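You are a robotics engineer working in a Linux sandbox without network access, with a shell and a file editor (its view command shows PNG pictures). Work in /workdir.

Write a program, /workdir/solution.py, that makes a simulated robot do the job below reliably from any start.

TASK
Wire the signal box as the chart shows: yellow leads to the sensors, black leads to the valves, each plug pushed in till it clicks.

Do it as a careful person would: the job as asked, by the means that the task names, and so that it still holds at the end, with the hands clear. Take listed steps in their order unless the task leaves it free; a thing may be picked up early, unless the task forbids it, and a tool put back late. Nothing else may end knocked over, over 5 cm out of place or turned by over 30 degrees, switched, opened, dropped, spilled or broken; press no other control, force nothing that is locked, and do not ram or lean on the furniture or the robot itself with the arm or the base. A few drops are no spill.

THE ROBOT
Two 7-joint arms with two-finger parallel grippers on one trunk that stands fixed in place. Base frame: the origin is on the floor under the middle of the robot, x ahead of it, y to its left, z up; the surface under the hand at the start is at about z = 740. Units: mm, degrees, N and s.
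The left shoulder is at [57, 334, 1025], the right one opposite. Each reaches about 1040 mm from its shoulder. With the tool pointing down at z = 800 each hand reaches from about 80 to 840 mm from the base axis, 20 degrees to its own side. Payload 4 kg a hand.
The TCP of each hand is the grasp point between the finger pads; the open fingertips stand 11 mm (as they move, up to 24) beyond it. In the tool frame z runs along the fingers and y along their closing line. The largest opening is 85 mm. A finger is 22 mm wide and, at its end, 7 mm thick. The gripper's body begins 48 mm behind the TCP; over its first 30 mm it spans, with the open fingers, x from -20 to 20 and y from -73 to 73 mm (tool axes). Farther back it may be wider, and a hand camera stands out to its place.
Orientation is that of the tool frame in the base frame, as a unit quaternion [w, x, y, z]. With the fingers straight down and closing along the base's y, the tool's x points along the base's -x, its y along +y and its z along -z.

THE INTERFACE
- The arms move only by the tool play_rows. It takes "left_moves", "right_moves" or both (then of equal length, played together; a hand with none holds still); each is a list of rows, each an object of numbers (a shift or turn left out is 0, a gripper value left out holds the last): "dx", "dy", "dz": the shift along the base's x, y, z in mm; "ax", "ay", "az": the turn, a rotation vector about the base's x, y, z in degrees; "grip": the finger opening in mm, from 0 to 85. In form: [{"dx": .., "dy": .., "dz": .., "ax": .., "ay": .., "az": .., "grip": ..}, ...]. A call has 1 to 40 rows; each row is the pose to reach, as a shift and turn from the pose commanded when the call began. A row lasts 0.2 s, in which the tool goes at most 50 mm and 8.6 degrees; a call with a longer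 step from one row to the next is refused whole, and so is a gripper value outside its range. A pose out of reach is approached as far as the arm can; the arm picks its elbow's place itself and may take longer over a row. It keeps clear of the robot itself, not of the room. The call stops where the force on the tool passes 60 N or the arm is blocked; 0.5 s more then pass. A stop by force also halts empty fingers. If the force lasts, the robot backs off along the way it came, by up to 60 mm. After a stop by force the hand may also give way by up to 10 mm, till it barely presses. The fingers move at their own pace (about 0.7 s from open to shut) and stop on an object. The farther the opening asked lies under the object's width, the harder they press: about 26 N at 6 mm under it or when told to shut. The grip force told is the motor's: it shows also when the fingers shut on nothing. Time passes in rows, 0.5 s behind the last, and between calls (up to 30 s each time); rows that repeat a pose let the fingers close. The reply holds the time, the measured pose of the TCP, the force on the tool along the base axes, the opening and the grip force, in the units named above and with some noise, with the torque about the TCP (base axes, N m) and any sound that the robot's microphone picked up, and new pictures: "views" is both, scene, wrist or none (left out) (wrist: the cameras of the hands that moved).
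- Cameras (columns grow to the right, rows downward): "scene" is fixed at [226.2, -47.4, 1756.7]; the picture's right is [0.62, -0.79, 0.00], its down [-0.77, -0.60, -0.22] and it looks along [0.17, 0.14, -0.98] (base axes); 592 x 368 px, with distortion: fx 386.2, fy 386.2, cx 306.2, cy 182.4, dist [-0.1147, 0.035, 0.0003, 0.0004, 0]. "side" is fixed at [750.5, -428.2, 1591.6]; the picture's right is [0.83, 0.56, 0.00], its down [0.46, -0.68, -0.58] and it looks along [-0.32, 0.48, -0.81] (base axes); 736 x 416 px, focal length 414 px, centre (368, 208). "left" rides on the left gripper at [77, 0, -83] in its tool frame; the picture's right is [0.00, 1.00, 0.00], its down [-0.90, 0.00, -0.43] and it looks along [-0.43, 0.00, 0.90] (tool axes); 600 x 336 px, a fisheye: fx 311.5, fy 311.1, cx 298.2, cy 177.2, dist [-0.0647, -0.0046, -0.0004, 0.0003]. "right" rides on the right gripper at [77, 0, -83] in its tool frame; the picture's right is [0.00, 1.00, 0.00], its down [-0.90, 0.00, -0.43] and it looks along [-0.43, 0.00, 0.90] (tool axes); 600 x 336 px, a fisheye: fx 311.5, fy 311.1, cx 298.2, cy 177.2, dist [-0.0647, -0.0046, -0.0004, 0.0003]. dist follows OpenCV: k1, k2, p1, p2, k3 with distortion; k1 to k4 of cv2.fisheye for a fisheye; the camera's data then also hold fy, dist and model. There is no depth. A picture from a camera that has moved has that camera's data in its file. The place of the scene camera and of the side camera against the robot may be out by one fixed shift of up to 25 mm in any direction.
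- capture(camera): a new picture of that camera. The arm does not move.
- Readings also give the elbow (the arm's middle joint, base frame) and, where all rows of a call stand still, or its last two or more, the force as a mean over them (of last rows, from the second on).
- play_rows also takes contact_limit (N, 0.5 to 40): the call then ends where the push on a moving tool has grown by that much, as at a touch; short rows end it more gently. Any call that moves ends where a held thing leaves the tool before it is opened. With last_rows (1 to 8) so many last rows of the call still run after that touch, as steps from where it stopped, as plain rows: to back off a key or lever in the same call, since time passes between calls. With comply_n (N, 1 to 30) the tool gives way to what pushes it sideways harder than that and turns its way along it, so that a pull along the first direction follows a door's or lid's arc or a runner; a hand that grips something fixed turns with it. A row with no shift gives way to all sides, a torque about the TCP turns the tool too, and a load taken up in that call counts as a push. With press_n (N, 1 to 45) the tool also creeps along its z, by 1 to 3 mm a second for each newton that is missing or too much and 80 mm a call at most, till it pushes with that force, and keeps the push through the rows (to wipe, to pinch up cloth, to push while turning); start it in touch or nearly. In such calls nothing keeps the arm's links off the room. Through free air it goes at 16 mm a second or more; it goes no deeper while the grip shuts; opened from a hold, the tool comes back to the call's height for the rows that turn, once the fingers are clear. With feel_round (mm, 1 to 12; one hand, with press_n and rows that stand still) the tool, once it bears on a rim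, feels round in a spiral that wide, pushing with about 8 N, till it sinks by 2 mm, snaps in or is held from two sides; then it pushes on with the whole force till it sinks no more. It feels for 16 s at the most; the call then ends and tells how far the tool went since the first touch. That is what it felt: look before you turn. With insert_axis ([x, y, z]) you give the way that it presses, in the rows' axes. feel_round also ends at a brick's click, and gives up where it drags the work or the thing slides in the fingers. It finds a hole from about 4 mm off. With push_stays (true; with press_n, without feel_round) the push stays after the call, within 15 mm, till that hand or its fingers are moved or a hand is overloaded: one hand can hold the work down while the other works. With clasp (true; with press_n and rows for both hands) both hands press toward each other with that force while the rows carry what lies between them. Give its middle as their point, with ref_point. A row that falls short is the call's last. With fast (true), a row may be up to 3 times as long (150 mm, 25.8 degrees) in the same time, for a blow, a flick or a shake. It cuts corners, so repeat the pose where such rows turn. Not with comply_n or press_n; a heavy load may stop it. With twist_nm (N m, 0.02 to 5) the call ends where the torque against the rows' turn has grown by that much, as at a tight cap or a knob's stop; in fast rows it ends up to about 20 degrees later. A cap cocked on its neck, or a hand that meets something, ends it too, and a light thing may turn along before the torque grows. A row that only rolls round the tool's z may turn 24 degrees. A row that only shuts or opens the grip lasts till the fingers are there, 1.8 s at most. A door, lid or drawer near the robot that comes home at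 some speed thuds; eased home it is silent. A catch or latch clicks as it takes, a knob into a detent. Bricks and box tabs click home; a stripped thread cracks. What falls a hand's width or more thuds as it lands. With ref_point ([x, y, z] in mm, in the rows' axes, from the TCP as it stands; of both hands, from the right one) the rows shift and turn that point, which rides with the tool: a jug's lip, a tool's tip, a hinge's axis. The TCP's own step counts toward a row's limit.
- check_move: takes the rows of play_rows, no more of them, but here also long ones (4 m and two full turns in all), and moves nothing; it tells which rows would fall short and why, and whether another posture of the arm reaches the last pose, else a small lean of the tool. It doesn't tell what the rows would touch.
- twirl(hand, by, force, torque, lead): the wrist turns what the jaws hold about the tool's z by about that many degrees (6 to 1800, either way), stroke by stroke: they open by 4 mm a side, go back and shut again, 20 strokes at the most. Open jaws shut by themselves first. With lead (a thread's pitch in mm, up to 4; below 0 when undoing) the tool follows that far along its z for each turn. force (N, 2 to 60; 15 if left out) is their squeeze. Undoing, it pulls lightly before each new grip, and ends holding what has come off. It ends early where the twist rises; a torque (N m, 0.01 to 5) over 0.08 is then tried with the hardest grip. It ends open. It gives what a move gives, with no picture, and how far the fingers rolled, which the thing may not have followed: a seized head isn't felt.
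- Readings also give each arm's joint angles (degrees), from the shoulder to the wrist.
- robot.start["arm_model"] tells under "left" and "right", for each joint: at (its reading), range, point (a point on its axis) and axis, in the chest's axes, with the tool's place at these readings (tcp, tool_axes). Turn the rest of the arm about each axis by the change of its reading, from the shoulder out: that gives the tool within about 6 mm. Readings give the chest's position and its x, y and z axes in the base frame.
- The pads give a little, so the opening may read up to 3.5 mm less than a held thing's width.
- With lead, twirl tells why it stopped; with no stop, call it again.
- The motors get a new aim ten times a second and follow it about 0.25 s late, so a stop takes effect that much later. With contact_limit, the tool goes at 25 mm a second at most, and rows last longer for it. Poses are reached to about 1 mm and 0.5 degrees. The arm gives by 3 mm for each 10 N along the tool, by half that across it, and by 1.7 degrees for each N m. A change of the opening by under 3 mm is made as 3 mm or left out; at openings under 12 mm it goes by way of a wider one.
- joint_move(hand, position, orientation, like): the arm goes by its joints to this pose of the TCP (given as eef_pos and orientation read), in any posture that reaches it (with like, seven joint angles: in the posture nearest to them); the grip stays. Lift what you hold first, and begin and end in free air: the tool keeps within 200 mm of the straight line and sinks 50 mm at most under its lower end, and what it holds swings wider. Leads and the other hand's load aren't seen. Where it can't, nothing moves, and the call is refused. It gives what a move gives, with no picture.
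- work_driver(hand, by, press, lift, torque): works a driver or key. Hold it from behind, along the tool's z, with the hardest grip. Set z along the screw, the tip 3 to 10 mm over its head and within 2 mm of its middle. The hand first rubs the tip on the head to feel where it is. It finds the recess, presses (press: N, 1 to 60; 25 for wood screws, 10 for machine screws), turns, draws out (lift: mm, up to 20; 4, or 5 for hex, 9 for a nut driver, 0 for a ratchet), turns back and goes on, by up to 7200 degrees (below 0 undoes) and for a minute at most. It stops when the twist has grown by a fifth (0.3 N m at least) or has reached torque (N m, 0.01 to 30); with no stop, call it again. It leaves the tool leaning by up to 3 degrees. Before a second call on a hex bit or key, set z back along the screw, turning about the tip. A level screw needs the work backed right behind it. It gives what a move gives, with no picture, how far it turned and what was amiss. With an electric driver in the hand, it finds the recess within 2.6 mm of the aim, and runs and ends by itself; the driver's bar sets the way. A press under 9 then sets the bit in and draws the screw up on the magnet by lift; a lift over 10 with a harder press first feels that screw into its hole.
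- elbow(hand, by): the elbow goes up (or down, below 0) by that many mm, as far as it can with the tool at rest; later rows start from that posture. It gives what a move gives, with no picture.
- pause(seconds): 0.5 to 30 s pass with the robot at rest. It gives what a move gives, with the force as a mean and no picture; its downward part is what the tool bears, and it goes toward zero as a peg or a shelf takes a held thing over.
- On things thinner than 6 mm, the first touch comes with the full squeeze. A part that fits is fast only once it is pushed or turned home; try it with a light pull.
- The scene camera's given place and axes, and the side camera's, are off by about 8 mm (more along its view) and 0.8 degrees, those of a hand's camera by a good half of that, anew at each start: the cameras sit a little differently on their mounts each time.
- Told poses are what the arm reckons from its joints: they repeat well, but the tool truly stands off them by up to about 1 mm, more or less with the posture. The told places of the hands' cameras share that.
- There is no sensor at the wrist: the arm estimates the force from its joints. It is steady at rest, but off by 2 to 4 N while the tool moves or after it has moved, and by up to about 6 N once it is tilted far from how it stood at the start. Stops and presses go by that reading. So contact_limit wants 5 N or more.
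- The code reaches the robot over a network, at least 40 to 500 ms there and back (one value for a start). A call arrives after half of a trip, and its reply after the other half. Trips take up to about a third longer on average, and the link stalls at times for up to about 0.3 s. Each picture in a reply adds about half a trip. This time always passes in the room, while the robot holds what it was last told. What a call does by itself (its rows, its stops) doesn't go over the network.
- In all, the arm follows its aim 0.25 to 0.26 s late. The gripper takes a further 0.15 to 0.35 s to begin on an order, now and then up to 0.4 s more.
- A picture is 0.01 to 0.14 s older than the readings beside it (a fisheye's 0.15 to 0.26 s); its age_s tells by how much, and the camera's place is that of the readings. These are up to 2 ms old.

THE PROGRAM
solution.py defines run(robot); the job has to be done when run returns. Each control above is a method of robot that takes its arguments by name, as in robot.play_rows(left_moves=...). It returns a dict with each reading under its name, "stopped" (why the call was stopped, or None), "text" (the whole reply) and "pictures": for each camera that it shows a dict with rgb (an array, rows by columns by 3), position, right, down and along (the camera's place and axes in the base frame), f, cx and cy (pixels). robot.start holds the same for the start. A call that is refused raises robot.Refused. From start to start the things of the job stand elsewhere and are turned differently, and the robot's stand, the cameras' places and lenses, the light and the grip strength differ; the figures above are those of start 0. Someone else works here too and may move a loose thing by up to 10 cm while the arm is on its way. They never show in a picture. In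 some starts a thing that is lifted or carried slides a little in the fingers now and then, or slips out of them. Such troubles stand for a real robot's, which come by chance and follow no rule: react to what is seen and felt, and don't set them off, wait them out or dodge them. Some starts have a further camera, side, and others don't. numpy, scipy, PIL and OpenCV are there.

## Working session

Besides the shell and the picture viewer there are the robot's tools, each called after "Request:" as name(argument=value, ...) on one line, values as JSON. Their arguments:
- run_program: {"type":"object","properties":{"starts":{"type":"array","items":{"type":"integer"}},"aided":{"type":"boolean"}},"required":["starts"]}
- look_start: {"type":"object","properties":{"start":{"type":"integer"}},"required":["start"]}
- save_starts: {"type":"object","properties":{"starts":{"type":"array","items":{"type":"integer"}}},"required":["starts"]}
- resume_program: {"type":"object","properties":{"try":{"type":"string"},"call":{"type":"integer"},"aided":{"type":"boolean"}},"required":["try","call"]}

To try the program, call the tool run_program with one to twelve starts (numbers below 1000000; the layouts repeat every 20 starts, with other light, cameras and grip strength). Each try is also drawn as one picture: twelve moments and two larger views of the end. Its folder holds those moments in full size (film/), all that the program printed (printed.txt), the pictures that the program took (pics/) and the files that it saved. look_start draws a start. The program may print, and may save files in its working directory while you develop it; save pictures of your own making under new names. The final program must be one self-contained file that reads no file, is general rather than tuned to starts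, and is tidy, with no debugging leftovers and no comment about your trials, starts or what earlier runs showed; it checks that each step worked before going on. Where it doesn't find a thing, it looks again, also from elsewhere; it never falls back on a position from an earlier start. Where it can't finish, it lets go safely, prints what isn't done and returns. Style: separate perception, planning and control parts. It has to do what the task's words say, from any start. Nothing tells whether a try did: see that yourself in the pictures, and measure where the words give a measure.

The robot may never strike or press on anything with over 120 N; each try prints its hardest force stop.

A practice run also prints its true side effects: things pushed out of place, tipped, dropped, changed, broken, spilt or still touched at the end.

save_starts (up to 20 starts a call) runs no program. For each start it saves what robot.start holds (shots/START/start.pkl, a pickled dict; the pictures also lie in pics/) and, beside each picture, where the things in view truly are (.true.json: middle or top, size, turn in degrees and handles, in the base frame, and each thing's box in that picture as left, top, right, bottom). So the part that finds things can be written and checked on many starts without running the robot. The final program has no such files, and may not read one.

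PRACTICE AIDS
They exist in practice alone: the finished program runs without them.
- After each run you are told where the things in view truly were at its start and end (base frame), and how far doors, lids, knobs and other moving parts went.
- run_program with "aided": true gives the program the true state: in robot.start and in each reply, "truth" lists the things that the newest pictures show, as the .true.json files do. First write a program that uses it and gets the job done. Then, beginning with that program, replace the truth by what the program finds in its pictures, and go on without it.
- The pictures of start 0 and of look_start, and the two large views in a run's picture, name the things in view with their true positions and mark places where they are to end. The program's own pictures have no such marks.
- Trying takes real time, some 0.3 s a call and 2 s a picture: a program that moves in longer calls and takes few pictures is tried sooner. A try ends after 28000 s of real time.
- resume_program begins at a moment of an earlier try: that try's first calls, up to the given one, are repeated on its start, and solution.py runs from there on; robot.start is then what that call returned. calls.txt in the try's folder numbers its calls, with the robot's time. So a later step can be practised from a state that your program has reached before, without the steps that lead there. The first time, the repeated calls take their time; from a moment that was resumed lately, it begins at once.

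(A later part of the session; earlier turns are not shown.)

View /workdir/tmp/a.png

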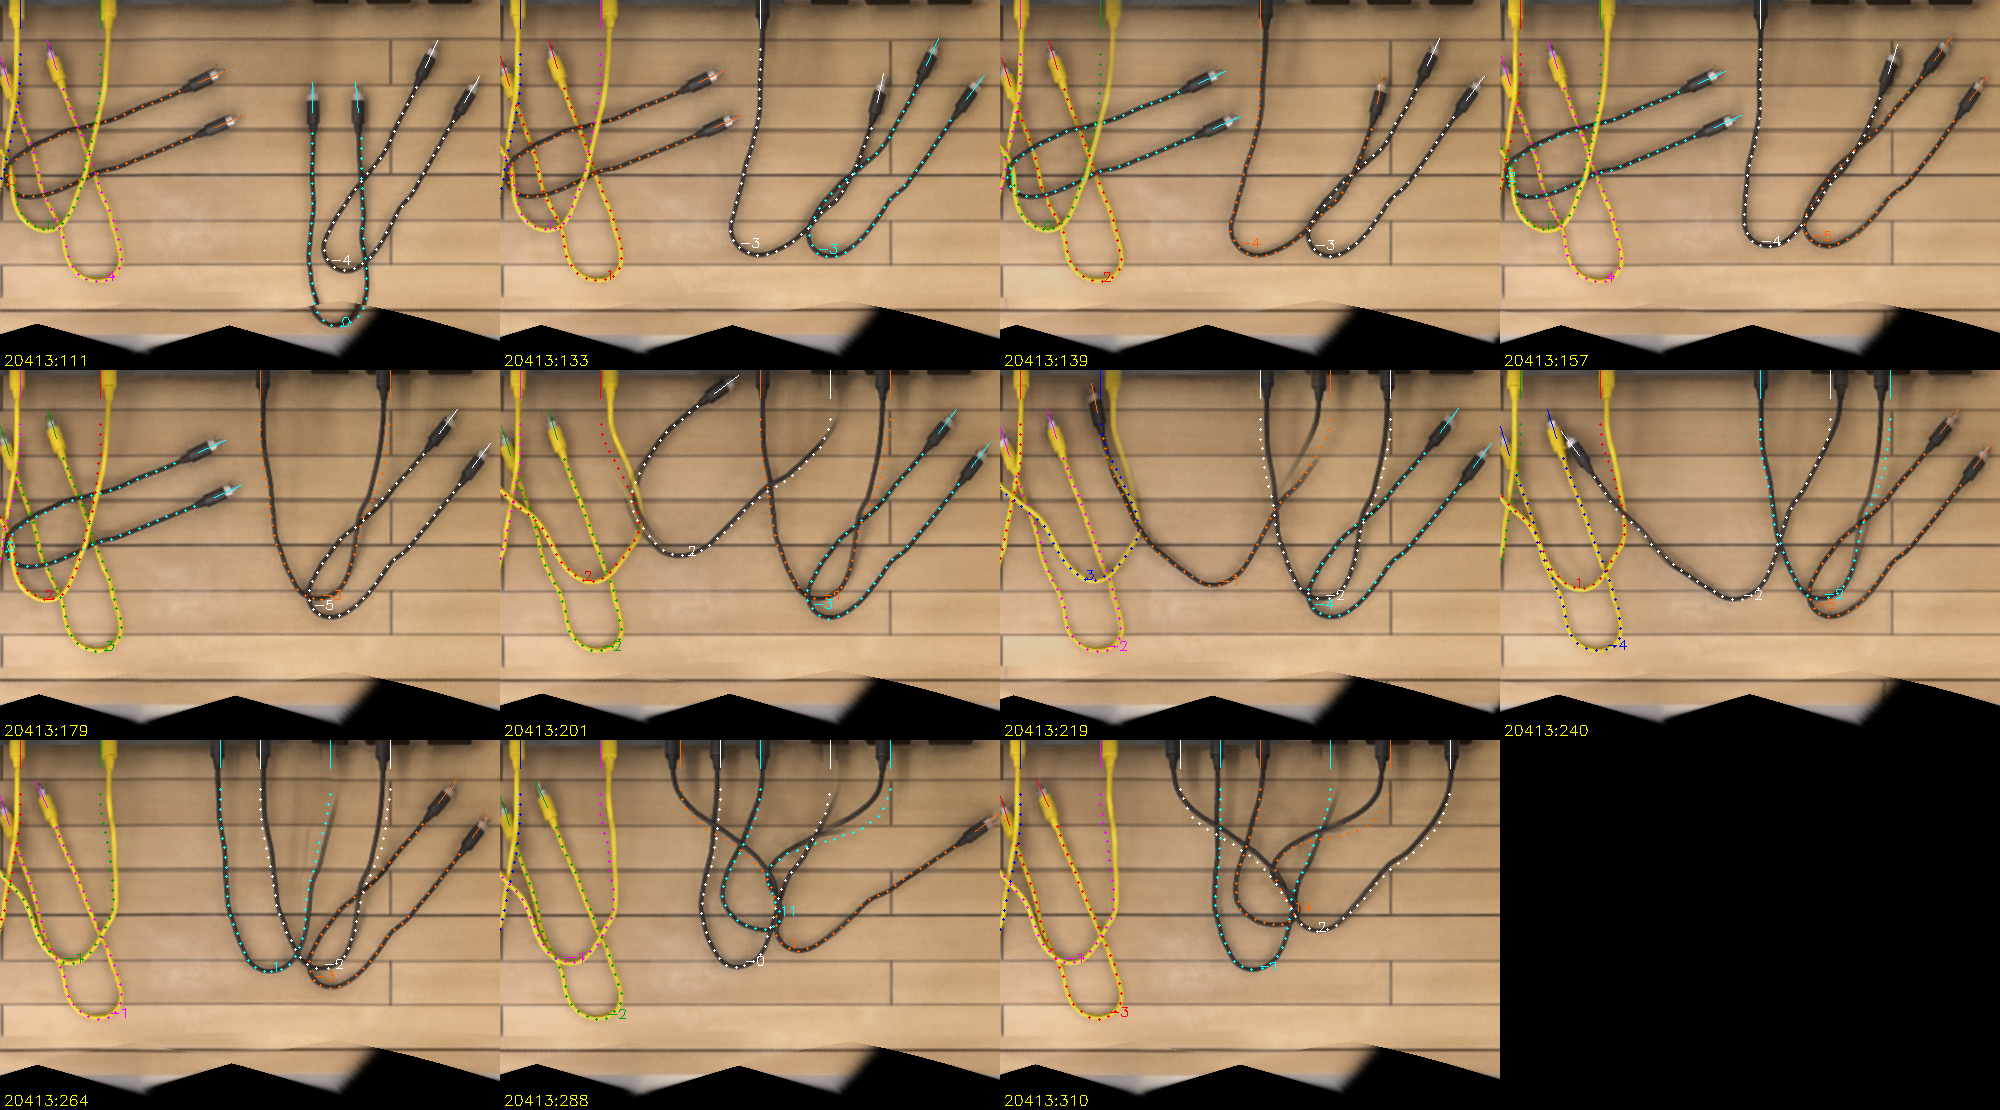

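```bash
cd /workdir && wc -l src/*.py && cat build.sh && cat src/a_base.py src/b_view.py
```

```text
  230 src/a_base.py
  211 src/b_view.py
   89 src/c_chart.py
  420 src/d_leads.py
  366 src/e_plan.py
  564 src/f_ctrl.py
   36 src/z_dev.py
 1916 total
cd /workdir && cat src/[a-y]_*.py src/z_dev.py > solution.py && python -c "import solution"
"""Wires the signal box as its chart shows.

The hand cameras find the rail of sensors, box and valves, are calibrated on
its sockets, and read the chart. Then, plug by plug: survey the bench, trace
which plugs share a lead, pick one up, and push it in till it clicks.

Lengths are in mm, angles in degrees, forces in N. The file has four parts:
the models of the things, perception, planning and control.
"""
import contextlib
import itertools
from dataclasses import dataclass, replace
from functools import cached_property, lru_cache

import cv2
import numpy as np
from scipy import ndimage, optimize, spatial, special
from scipy.spatial.transform import Rotation

# =============================================================================
# Models: the rail, the plugs and the gripper
# =============================================================================

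HANDS = ("left", "right")
COLOURS = ("yellow", "black")
UP = np.array([0.0, 0.0, 1.0])

# Places of the sockets along the rail, to the left of the box's middle one.
SOCKETS = np.array([330, 280, 230, 180, 120, 80, 40, 0, -40, -80, -120, -190, -250, -310.0])
DEVICES = {"yellow": (0, 1, 2, 3), "black": (11, 12, 13)}
PORTS = {"yellow": (4, 5, 6, 7), "black": (8, 9, 10)}
SOCKETS_OF = {colour: {*DEVICES[colour], *PORTS[colour]} for colour in COLOURS}
BENCH_Z = 740.0
BENCH_DEPTH = 335.0         # before the sockets
SOCKET_HEIGHT = 42.0        # over the bench
RAIL_TOP = 24.5             # over the sockets

# A plug is measured along its axis from the middle of its barrel.
BARREL_RADIUS = 6.5
BARREL_END = 11.3
COLLAR_END = 17.5
PIN_END = 26.5
BOOT_END = -21.5
PLUG_SHAPE = ((BOOT_END, -11.4, -BARREL_END, COLLAR_END, 17.6, PIN_END), (3.0, 4.5, 6.5, 6.2, 1.8, 1.8))
CABLE_RADIUS = 2.2
CABLE_LENGTH = 415.0
TANGLED, LOST = 8.0, 17.0   # the doubt about a cable that is hard to trace, or not at all; about a plain one it is 0
USUAL_DRIFT, HANDLED_DRIFT = 2.0, 25.0      # how far a lead's plugs are likely to move from one look to the next

FINGER_HALF_WIDTH = 11.0
WIDE_OPEN = 85.0


def unit(vector):
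    return vector / np.linalg.norm(vector, axis=-1, keepdims=True)


def distances(first, second):
    """From each of the first points to each of the second, seen from above."""
    return np.linalg.norm(first[:, None, :2] - second[None, :, :2], axis=-1)


def wrap(angle):
    return (angle + 180.0) % 360.0 - 180.0


def frame(yaw=0.0, pitch=0.0, roll=0.0):
    """Axes (ahead, left, up) as columns; a positive pitch raises the first."""
    (cy, cp, cr), (sy, sp, sr) = np.cos(np.radians([yaw, pitch, roll])), np.sin(np.radians([yaw, pitch, roll]))
    return np.array([[cy * cp, -sy * cr - cy * sp * sr, sy * sr - cy * sp * cr],
                     [sy * cp, cy * cr - sy * sp * sr, -cy * sr - sy * sp * cr],
                     [sp, cp * sr, cp * cr]])


def bearing(vector):
    return np.degrees(np.arctan2(vector[1], vector[0]))


def tool_frame(yaw=0.0, pitch=0.0, roll=0.0):
    """Axes of a tool that points down, its camera behind it; pitch swings it ahead."""
    return frame(yaw, pitch, roll) * [-1.0, 1.0, -1.0]


def fingertip(opening):
    """How far the fingertips stand beyond the TCP."""
    return 24.3 - 13.3 * (opening / 85.0) ** 2.6


@lru_cache(None)
def finger_hulls(opening):
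    """Corners of convex hulls round the fingers and their links, in tool axes."""
    tip, half = fingertip(opening), opening / 2
    pad = ((half, tip), (half + 7.5, tip), (half, tip - 38), (half + 15, tip - 20), (half + 15, tip - 38))
    links = ((half + 1, tip - 37), (half + 13, tip - 37), (half + 32, tip - 46),
             (half + 34, tip - 58), (12, -75), (42, -75))
    return [np.array([(x, side * y, z) for x in (-reach, reach) for y, z in outline])
            for side in (1, -1) for reach, outline in ((FINGER_HALF_WIDTH, pad), (19, links))]


@lru_cache(None)
def finger_undersides(opening):
    """Points 1.5 mm apart on what the fingers and their links show from their tips, in tool axes."""
    x, y = np.mgrid[-18.75:19:1.5, 0.75:34:1.5].reshape(2, -1)
    pad = (abs(x) < FINGER_HALF_WIDTH) & (y < 15)
    back = np.where(pad, np.interp(y, (7.5, 15), (0, 20)), np.interp(y, (13, 32), (37, 46)))
    return np.vstack([np.c_[x, side * (opening / 2 + y), fingertip(opening) - back] for side in (1, -1)])


@dataclass
class Rail:
    """The row of sockets. Its own axes: ahead (into them), left, up from the middle one."""
    origin: np.ndarray
    yaw: float

    @cached_property
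    def axes(self):
        return frame(self.yaw)

    @property
    def bench(self):
        return self.origin[2] - SOCKET_HEIGHT

    def point(self, ahead, left, up=0.0):
        return self.origin + np.stack(np.broadcast_arrays(ahead, left, up), -1) @ self.axes.T

    def local(self, points):
        return (points - self.origin) @ self.axes

    def socket(self, index):
        return self.point(0.0, SOCKETS[index])

    def seated(self, index):
        """The plug as it sits in that socket."""
        return Plug(self.point(-COLLAR_END, SOCKETS[index]), self.yaw, socket=index)


@dataclass(eq=False)
class Plug:
    centre: np.ndarray
    yaw: float
    pitch: float = 0.0
    score: float = 1.0
    socket: int = None

    @cached_property
    def axes(self):
        return frame(self.yaw, self.pitch)

    def point(self, ahead, left=0.0, up=0.0):
        return self.centre + np.stack(np.broadcast_arrays(ahead, left, up), -1) @ self.axes.T

    @cached_property
    def balls(self):
        """Its shape, as rows of x, y, z and radius."""
        stations = np.arange(BOOT_END, PIN_END)
        return np.c_[self.point(stations), np.interp(stations, *PLUG_SHAPE)]


@dataclass
class Pose:
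    """A hand's TCP and its tool axes (as columns)."""
    tcp: np.ndarray
    tool: np.ndarray

    def shifted(self, by):
        return Pose(self.tcp + by, self.tool)

    def place(self, points):
        """Where these points in tool axes are in the room."""
        return self.tcp + points @ self.tool.T


@dataclass
class Hold:
    """How a plug sits in a hand: its centre in tool axes, and the tool's pitch against it."""
    centre: np.ndarray
    pitch: float

    def pose(self, plug, roll=0.0):
        """The hand's pose that brings the held plug there, rolled about the plug's axis."""
        tool = frame(plug.yaw, plug.pitch, roll) @ tool_frame(pitch=self.pitch)
        return Pose(plug.centre - tool @ self.centre, tool)


@dataclass(eq=False)
class Lead:
    """Two plugs, and the path of their cable from the first to the second."""
    colour: str
    plugs: tuple
    cable: np.ndarray
    doubt: float = 0.0
    handled: bool = False       # since it was seen

    def cable_from(self, plug):
        return self.cable if plug is self.plugs[0] else self.cable[::-1]

    @property
    def sockets(self):
        return {plug.socket for plug in self.plugs} - {None}

    @property
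    def loose(self):
        return [plug for plug in self.plugs if plug.socket is None]

    def balls(self, but=None):
        """Its shape as in Plug.balls, but for one plug and the cable next to it."""
        cable = self.cable if but is None else self.cable_from(but)[10:]
        return np.vstack([np.c_[cable, np.full(len(cable), CABLE_RADIUS)],
                          *(plug.balls for plug in self.plugs if plug is not but)])


@dataclass
class Pairing:
    """Leads into which the plugs of a colour may be paired, and the merits of their history and of their looks."""
    leads: frozenset = frozenset()
    history: float = 0.0
    looks: float = 0.0

    @property
    def merit(self):
        return self.history + self.looks


@dataclass(frozen=True)
class Wire:
    """One row of the chart."""
    colour: str
    sockets: tuple


# =============================================================================
# Perception
# =============================================================================

class View:
    """A picture of a hand camera, with the hand's pose when it was taken.

    mount holds the camera's turn against its told axes (a rotation vector)
    and its place from the TCP, in those axes; rail is where that arm finds it.
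    """

    def __init__(self, picture, pose, opening, mount, rail=None):
        self.rgb = picture["rgb"].astype(np.float32)
        self.focal = np.array([picture["f"], picture.get("fy", picture["f"])])
        self.middle = np.array([picture["cx"], picture["cy"]])
        self.lens = np.asarray(picture["dist"], float)
        self.told_axes = np.array([picture[key] for key in ("right", "down", "along")], float)
        self.pose, self.opening = pose, opening
        self.place(mount, rail)

    def place(self, mount, rail):
        self.rail = rail
        self.axes = Rotation.from_rotvec(mount[:3]).as_matrix() @ self.told_axes
        self.position = self.pose.tcp + mount[3:] @ self.told_axes

    def project(self, points):
        seen = (points - self.position) @ self.axes.T
        across = np.hypot(seen[..., 0], seen[..., 1]) + 1e-9
        angle = np.minimum(np.arctan2(across, seen[..., 2]), 1.5)
        radius = angle * np.polyval([*self.lens[::-1], 1.0], angle ** 2)
        return seen[..., :2] * (radius / across)[..., None] * self.focal + self.middle

    def shadow(self, point, height):
        """The points at that height which these hide."""
        return point + (point - self.position) * (height - point[..., 2:]) / (point[..., 2:] - self.position[2])

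    def sample(self, layer, points):
        """Values of a layer of this picture at points in the room (two or more axes of them)."""
        pixels = self.project(points).astype(np.float32)
        values = cv2.remap(layer, pixels.reshape(-1, pixels.shape[-2], 2), None, cv2.INTER_LINEAR)
        return values.reshape(pixels.shape[:-1] + layer.shape[2:])

    def beside(self, balls):
        """1 where the picture does not show these balls (rows of x, y, z and radius) or their blurred edges."""
        mask = np.ones(self.rgb.shape[:2], np.float32)
        radii = (balls[:, 3] + 1.2) * self.focal[0] / np.linalg.norm(balls[:, :3] - self.position, axis=1)
        for pixel, radius in zip(16 * self.project(balls[:, :3]), 16 * radii):
            cv2.circle(mask, pixel.astype(int).tolist(), int(radius), 0, -1, shift=4)
        return mask

    @cached_property
    def clear(self):
        """1 where the picture shows the room, 0 on the fingers and round the rim."""
        rows, columns = np.indices(self.rgb.shape[:2])
        inside = np.hypot(columns - self.middle[0], rows - self.middle[1]) < 0.92 * self.focal[0]
        inside[:2] = inside[-2:] = inside[:, :2] = inside[:, -2:] = False
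        mask = inside.astype(np.uint8)
        for hull in finger_hulls(round(self.opening)):
            pixels = self.project(self.pose.place(hull)).round().astype(np.int32)
            cv2.fillConvexPoly(mask, cv2.convexHull(pixels), 0)
        return cv2.erode(mask, np.ones((3, 3), np.uint8)).astype(np.float32)

    @cached_property
    def sharp(self):
        """Like clear, but fading out toward the fingers and the picture's blurred rim."""
        rows, columns = np.indices(self.rgb.shape[:2])
        radius = np.hypot(columns - self.middle[0], rows - self.middle[1]) / self.focal[0]
        margin = cv2.distanceTransform(self.clear.astype(np.uint8), cv2.DIST_L2, 3)
        return (np.clip(margin / 12, 0, 1) ** 2 * np.exp(-(radius / 0.6) ** 4)).astype(np.float32)

    @cached_property
    def balanced(self):
        """The picture with the bench's own colour scaled to 1."""
        bench = self.rail.point(*np.meshgrid(np.arange(-300, -10, 5.0), np.arange(-400, 400, 5.0)), -SOCKET_HEIGHT)
        seen = self.sample(self.clear, bench) > 0.99
        weight = np.linalg.norm(bench[seen] - self.position, axis=1) ** -3
        colours = self.sample(self.rgb, bench)[seen]
        order = colours.argsort(0)
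        middle = (weight[order].cumsum(0) < weight.sum() / 2).sum(0)
        return self.rgb / colours[order[middle, range(3)], range(3)]

    @cached_property
    def shades(self):
        """How far each pixel looks like a yellow lead, a black lead or bare metal: 0 not, 1 surely."""
        red, green, blue = np.moveaxis(self.balanced, -1, 0)
        yellow = ((green - blue) - 0.8 * (red - green)) / (red + green + 0.1)
        height = self.position[2] - self.rail.bench
        size = int(14 * self.focal[0] / height) * 2 + 1
        ground = cv2.morphologyEx(cv2.blur(red, (3, 3)), cv2.MORPH_CLOSE, np.ones((size, size), np.uint8))
        dark = 1 - red / np.clip(ground, 0.55, 1.05)
        # Shadows and seams keep the bench's hue, but so do cables that are seen from far.
        grey = cv2.blur(blue - red, (3, 3)) / (cv2.blur(blue + red, (3, 3)) + 0.02)
        grey = np.interp(grey, (0.03, 0.11), (np.interp(height, (215, 270), (0.4, 1)), 1)).astype(np.float32)
        return {"yellow": (yellow - 0.03) / 0.3, "black": (dark - 0.25) / 0.43 * grey,
                "metal": np.minimum((blue - red - 0.15) / 0.3, 1) * np.clip((blue - 0.55) / 0.35, 0, 1)}

    @cached_property
    def tints(self):
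        return {name: np.clip(shade, 0, 1) for name, shade in self.shades.items()}


def locate_rail(views):
    """Finds the rail roughly by the pattern of its top; gives it and the match (up to 1)."""
    def features(image):
        red, green, blue = np.log(np.moveaxis(image, -1, 0) + 12)
        return np.dstack([(red + green + blue) / 3, 2 * (green - blue), 2 * (red - green)])

    cell, deepest, leftmost = 2.0, 66.0, 356.0
    ahead, left = np.meshgrid(np.arange(deepest, 0, -cell), np.arange(leftmost, -336, -cell), indexing="ij")
    pattern = np.zeros(ahead.shape + (3,), np.float32)
    pattern[(abs(left) < 141) & (ahead < 64)] = (90, 100, 112)
    for index, place in enumerate(SOCKETS):
        off = abs(left - place)
        if index in DEVICES["yellow"]:
            pattern[(off < 20) & (ahead < 32)] = (190, 165, 40)
        if index in DEVICES["black"]:
            pattern[(off < 20) & (ahead < 30)] = (30, 30, 30)
        label = (170, 150, 45) if index in PORTS["yellow"] else (180, 178, 172)
        pattern[(off < 18.5) & (ahead > 7) & (ahead < 24)] = label
    known = (pattern[..., 0] > 0).astype(np.float32)

    height = BENCH_Z + SOCKET_HEIGHT
    x, y = np.meshgrid(np.arange(950, 400, -cell), np.arange(640, -640, -cell), indexing="ij")
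    best, match = None, -1.0
    for yaw in np.arange(-15, 15.1, 1.5):
        plane = np.dstack([x, y, np.full_like(x, height + RAIL_TOP)]) @ frame(yaw).T
        nearest = np.argmin([abs(plane[..., 1] - view.position[1]) for view in views], 0)
        top = np.choose(nearest[..., None], [view.sample(view.rgb, plane) for view in views])
        scores = cv2.matchTemplate(features(top), features(pattern), cv2.TM_CCOEFF_NORMED, mask=known)
        scores[~(abs(scores) <= 1)] = -1
        at = np.unravel_index(scores.argmax(), scores.shape)
        if scores[at] > match:
            best = Rail(frame(yaw) @ [x[at] - deepest, y[at] - leftmost, height], yaw)
            match = scores[at]
    return best, match


def find_socket(view, index, search):
    """Where an empty socket is seen on the rail's face, within search of its place, or None."""
    cell, radii = 0.5, (-1.0, 3.0, 4.0, 7.5, 10.2)      # hole, steel rim, brass ring, housing
    span = np.arange(-10.5, 10.51, cell)
    distance = np.hypot(*np.meshgrid(span, span))
    zones = [np.clip((distance - inner) / cell + 0.5, 0, 1) * np.clip((outer - distance) / cell + 0.5, 0, 1)
             for inner, outer in zip(radii, radii[1:])]
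    margin = len(span) // 2

    def mean(image, zone):
        return cv2.filter2D(image, -1, zone / zone.sum())[margin:-margin, margin:-margin]

    steps = np.arange(-10.5 - search, 10.51 + search, cell)
    left, up = np.meshgrid(steps, steps)
    face = np.sqrt(view.sample(view.rgb, view.rail.point(0.0, SOCKETS[index] + left, up)))
    whole = sum(zones)
    overall = mean(face, whole)
    means = [mean(face, zone) for zone in zones]
    variance = mean((face ** 2).sum(-1), whole) - (overall ** 2).sum(-1)
    explained = sum(zone.sum() * ((m - overall) ** 2).sum(-1) for zone, m in zip(zones, means))
    fit = explained / whole.sum() / (variance + 0.02) * (means[2].sum(-1) > means[0].sum(-1) + 1)
    row, column = np.unravel_index(fit.argmax(), fit.shape)
    if fit[row, column] < 0.55 or not (0 < row < len(fit) - 1 and 0 < column < len(fit) - 1):
        return None

    def summit(at, before, peak, after):
        return (at + 0.5 * (before - after) / (before - 2 * peak + after - 1e-9)) * cell - search

    return view.rail.point(0.0, SOCKETS[index] + summit(column, *fit[row, column - 1:column + 2]),
                           summit(row, *fit[row - 1:row + 2, column]))


def sockets_in_sight(view):
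    places = view.rail.point(0.0, SOCKETS)
    rays = (places - view.position) @ view.rail.axes
    distance = np.linalg.norm(rays, axis=1)
    unhidden = view.sample(view.clear, places[None])[0] > 0.99
    return np.flatnonzero(unhidden & (distance < 330) & (rays[:, 0] > 0.4 * distance))


def calibrate(views, rail, mount):
    """Fits a camera's mount and the rail's place to the sockets seen in its views.

    Gives the rail, the mount and the number of sightings that agree with them.
    """
    def apply(values):
        fitted = Rail(values[:3], values[3])
        for view in views:
            view.place(values[4:], fitted)
        return fitted

    def errors(values):
        fitted = apply(values)
        misses = [view.project(fitted.point(0.0, SOCKETS[indices])) - pixels
                  for view, indices, pixels in sightings]
        doubt = (values[4:] - mount) / np.repeat([0.03, 15.0], 3)
        return np.concatenate([miss.ravel() for miss in misses] + [doubt])

    values = np.array([*rail.origin, rail.yaw, *mount])
    for search in (14, 5, 2):
        apply(values)
        sightings = []
        for view in views:
            found = {index: find_socket(view, index, search) for index in sockets_in_sight(view)}
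            found = {index: place for index, place in found.items() if place is not None}
            if found:
                sightings.append((view, list(found), view.project(np.array(list(found.values())))))
        if len(sightings) < 3:
            return rail, mount, 0
        values = optimize.least_squares(errors, values, loss="soft_l1", f_scale=0.7, x_scale="jac").x
    misses = np.linalg.norm(errors(values)[:-6].reshape(-1, 2), axis=1)
    return apply(values), values[4:], int((misses < 1.2).sum())
```

```bash
cd /workdir && cat src/c_chart.py src/z_dev.py
```

```text
def ink(channel, shape):
    """How dark the strokes narrower than shape are against their paper (0 to 1), and that paper."""
    paper = cv2.morphologyEx(channel, cv2.MORPH_CLOSE, np.ones(shape, np.uint8))
    return 1 - (channel + 1) / (paper + 1), paper


def chart_rows(view):
    """Each row of the chart as (colour of its line, writing at its left, writing at its right)."""
    up, left = np.meshgrid(np.arange(340, -20, -1.0), np.arange(420, -420, -1.0), indexing="ij")
    board = view.rail.point(110 + 0.25 * up, left, up - SOCKET_HEIGHT)
    sheet = view.sample(view.rgb, board)
    strokes, paper = ink(sheet[..., 2], (13, 1))
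    bars = (strokes > 0.45) & (paper > 0.6 * np.percentile(paper, 90)) & (view.sample(view.clear, board) > 0.5)
    bars = cv2.morphologyEx(bars.astype(np.uint8), cv2.MORPH_OPEN, np.ones((2, 21), np.uint8))
    labels, count = ndimage.label(bars)
    lines = []
    for label in range(1, count + 1):
        rows, columns = np.nonzero(labels == label)
        ends = np.array([columns.min(), columns.max()])
        if 80 < np.ptp(ends) < 200 and len(rows) > 2.5 * np.ptp(ends):
            red, _, blue = sheet[rows, columns].mean(0)
            bright = red > 0.6 * paper[rows, columns].mean() and red > 1.5 * blue
            lines.append((np.c_[ends, np.polyval(np.polyfit(columns, rows, 1), ends)],
                          "yellow" if bright else "black"))
    if lines:
        usual = np.median([ends[:, 0] for ends, _ in lines], 0)
        lines = [line for line in lines if abs(line[0][:, 0] - usual).max() < 25]
    if len(lines) < 4:
        return []
    lines.sort(key=lambda line: line[0][0, 1])
    pitch, begin, end, width = 44, 220, 410, 540
    upright = np.array([[(begin, pitch * (row + 0.5)), (end, pitch * (row + 0.5))] for row in range(len(lines))])
    warp, _ = cv2.findHomography(np.vstack([ends for ends, _ in lines]), np.vstack(upright))
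    writing, _ = ink(cv2.warpPerspective(sheet[..., 0], warp, (width, pitch * len(lines))), (15, 15))
    return [(colour, strip[:, :begin], strip[:, end:])
            for (_, colour), strip in zip(lines, np.split(writing, len(lines)))]


def socket_name(views, index):
    """The writing on a socket's label, from the view that faces it best; None if it is hidden."""
    ahead, left = np.meshgrid(np.arange(28, 2, -0.3), np.arange(22, -22, -0.3), indexing="ij")
    label = (abs(left) < 17.5) & (abs(ahead - 15) < 8.5)
    best, name = 0.0, None
    for view in views:
        top = view.rail.point(ahead, SOCKETS[index] + left, RAIL_TOP)
        ray = view.position - top.mean((0, 1))
        quality = ray[2] / np.linalg.norm(ray) ** 3
        if quality > best and view.sample(view.clear, top)[label].min() > 0.5:
            writing = ink(view.sample(view.rgb, top)[..., 0], (15, 15))[0] * label
            rows, columns = np.nonzero(label & (writing >= 0.55 * writing.max()))
            best, name = quality, writing[rows.min() - 2:rows.max() + 3, columns.min() - 2:columns.max() + 3]
    return name


def likeness(word, strip):
    """The best match of a word, at any size, within a strip; its last sign counts as much again."""
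    best = 0.0
    for height, stretch in itertools.product(range(14, 33), (0.84, 0.92, 1.0, 1.08, 1.17)):
        width = round(word.shape[1] * height / word.shape[0] * stretch)
        if height < width < strip.shape[1]:
            scaled = cv2.resize(word, (width, height), interpolation=cv2.INTER_AREA)
            last = width - round(0.8 * height)
            whole = cv2.matchTemplate(strip, scaled, cv2.TM_CCOEFF_NORMED)
            end = cv2.matchTemplate(strip[:, last:], scaled[:, last:], cv2.TM_CCOEFF_NORMED)
            at = np.unravel_index(whole.argmax(), whole.shape)
            best = max(best, whole[at] + cv2.dilate(end, np.ones((1, 3), np.uint8))[at])
    return best


def read_chart(chart_view, label_views):
    """The wires that the chart asks for, and by how much that reading beats the next best."""
    rows = chart_rows(chart_view)
    names = [socket_name(label_views, index) for index in range(len(SOCKETS))]
    wires, margin = [], np.inf
    for colour in COLOURS:
        own = [row for row in rows if row[0] == colour]
        if len(own) != len(DEVICES[colour]) or any(name is None for name in names):
            return [], 0.0
        columns = []
        for side, sockets in ((1, DEVICES[colour]), (2, PORTS[colour])):
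            table = [{index: likeness(names[index], row[side]) for index in sockets} for row in own]
            ranked = sorted((sum(entry[index] for entry, index in zip(table, order)), order)
                            for order in itertools.permutations(sockets))
            columns.append(ranked[-1][1])
            margin = min(margin, ranked[-1][0] - ranked[-2][0])
        wires += [Wire(colour, tuple(sorted(pair))) for pair in zip(*columns)]
    return wires, margin




# ---- development only ----
import pickle, traceback, os
_LOG = []; _CALLS = []; _NOTES = []
def _fmt(x):
    if isinstance(x, np.ndarray): return "[" + " ".join("%.1f" % v for v in x.ravel()) + "]"
    if isinstance(x, (float, np.floating)): return "%.2f" % x
    return str(x)
def log(*a): _LOG.append("%3d " % len(_CALLS) + " ".join(map(_fmt, a))); open("log.txt", "a").write(_LOG[-1] + "\n")
def _plain(x):
    if isinstance(x, View):
        return dict(kind="View", png=cv2.imencode(".png", x.rgb.astype(np.uint8))[1], focal=x.focal, middle=x.middle, lens=x.lens, told_axes=x.told_axes,
                    pose=_plain(x.pose), opening=x.opening, axes=x.axes, position=x.position, rail=_plain(x.rail))
    if hasattr(x, "__dataclass_fields__"): return dict(kind=type(x).__name__, **{k: _plain(getattr(x, k)) for k in x.__dataclass_fields__})
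    if isinstance(x, dict): return {k: _plain(v) for k, v in x.items()}
    if isinstance(x, (list, tuple)): return type(x)(_plain(v) for v in x)
    return x
def note(tag, **k):
    with open("notes.pkl", "ab") as f: pickle.dump(dict(tag=tag, call=len(_CALLS), truths=[c.get("truth") for c in _CALLS[-4:]], **_plain(k)), f)
class _Rec:
    def __init__(s, r): s.r = r; s.start = r.start; s.Refused = r.Refused
    def __getattr__(s, n):
        def f(**k):
            out = getattr(s.r, n)(**k)
            _CALLS.append({a: b for a, b in out.items() if a not in ("pictures", "arm_model")}); _CALLS[-1]["args"] = k
            if out.get("stopped"): log("stopped", out["stopped"])
            if out.get("heard") and str(out["heard"]) != "snap": log("HEARD", out["heard"])
            return out
        return f
_run = run
def run(robot):
    try: _run(_Rec(robot))
    except Exception: log(traceback.format_exc()); print(traceback.format_exc()[-600:])
    pickle.dump(_CALLS, open("calls.pkl", "wb"))
    print("time", _CALLS[-1].get("time"), "snaps", sum("SEATED" in l for l in _LOG), "blocked", sum("BLOCKED" in l for l in _LOG), "pops", sum("HEARD" in l for l in _LOG), "troubles", sum("TROUBLE" in l for l in _LOG))
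```

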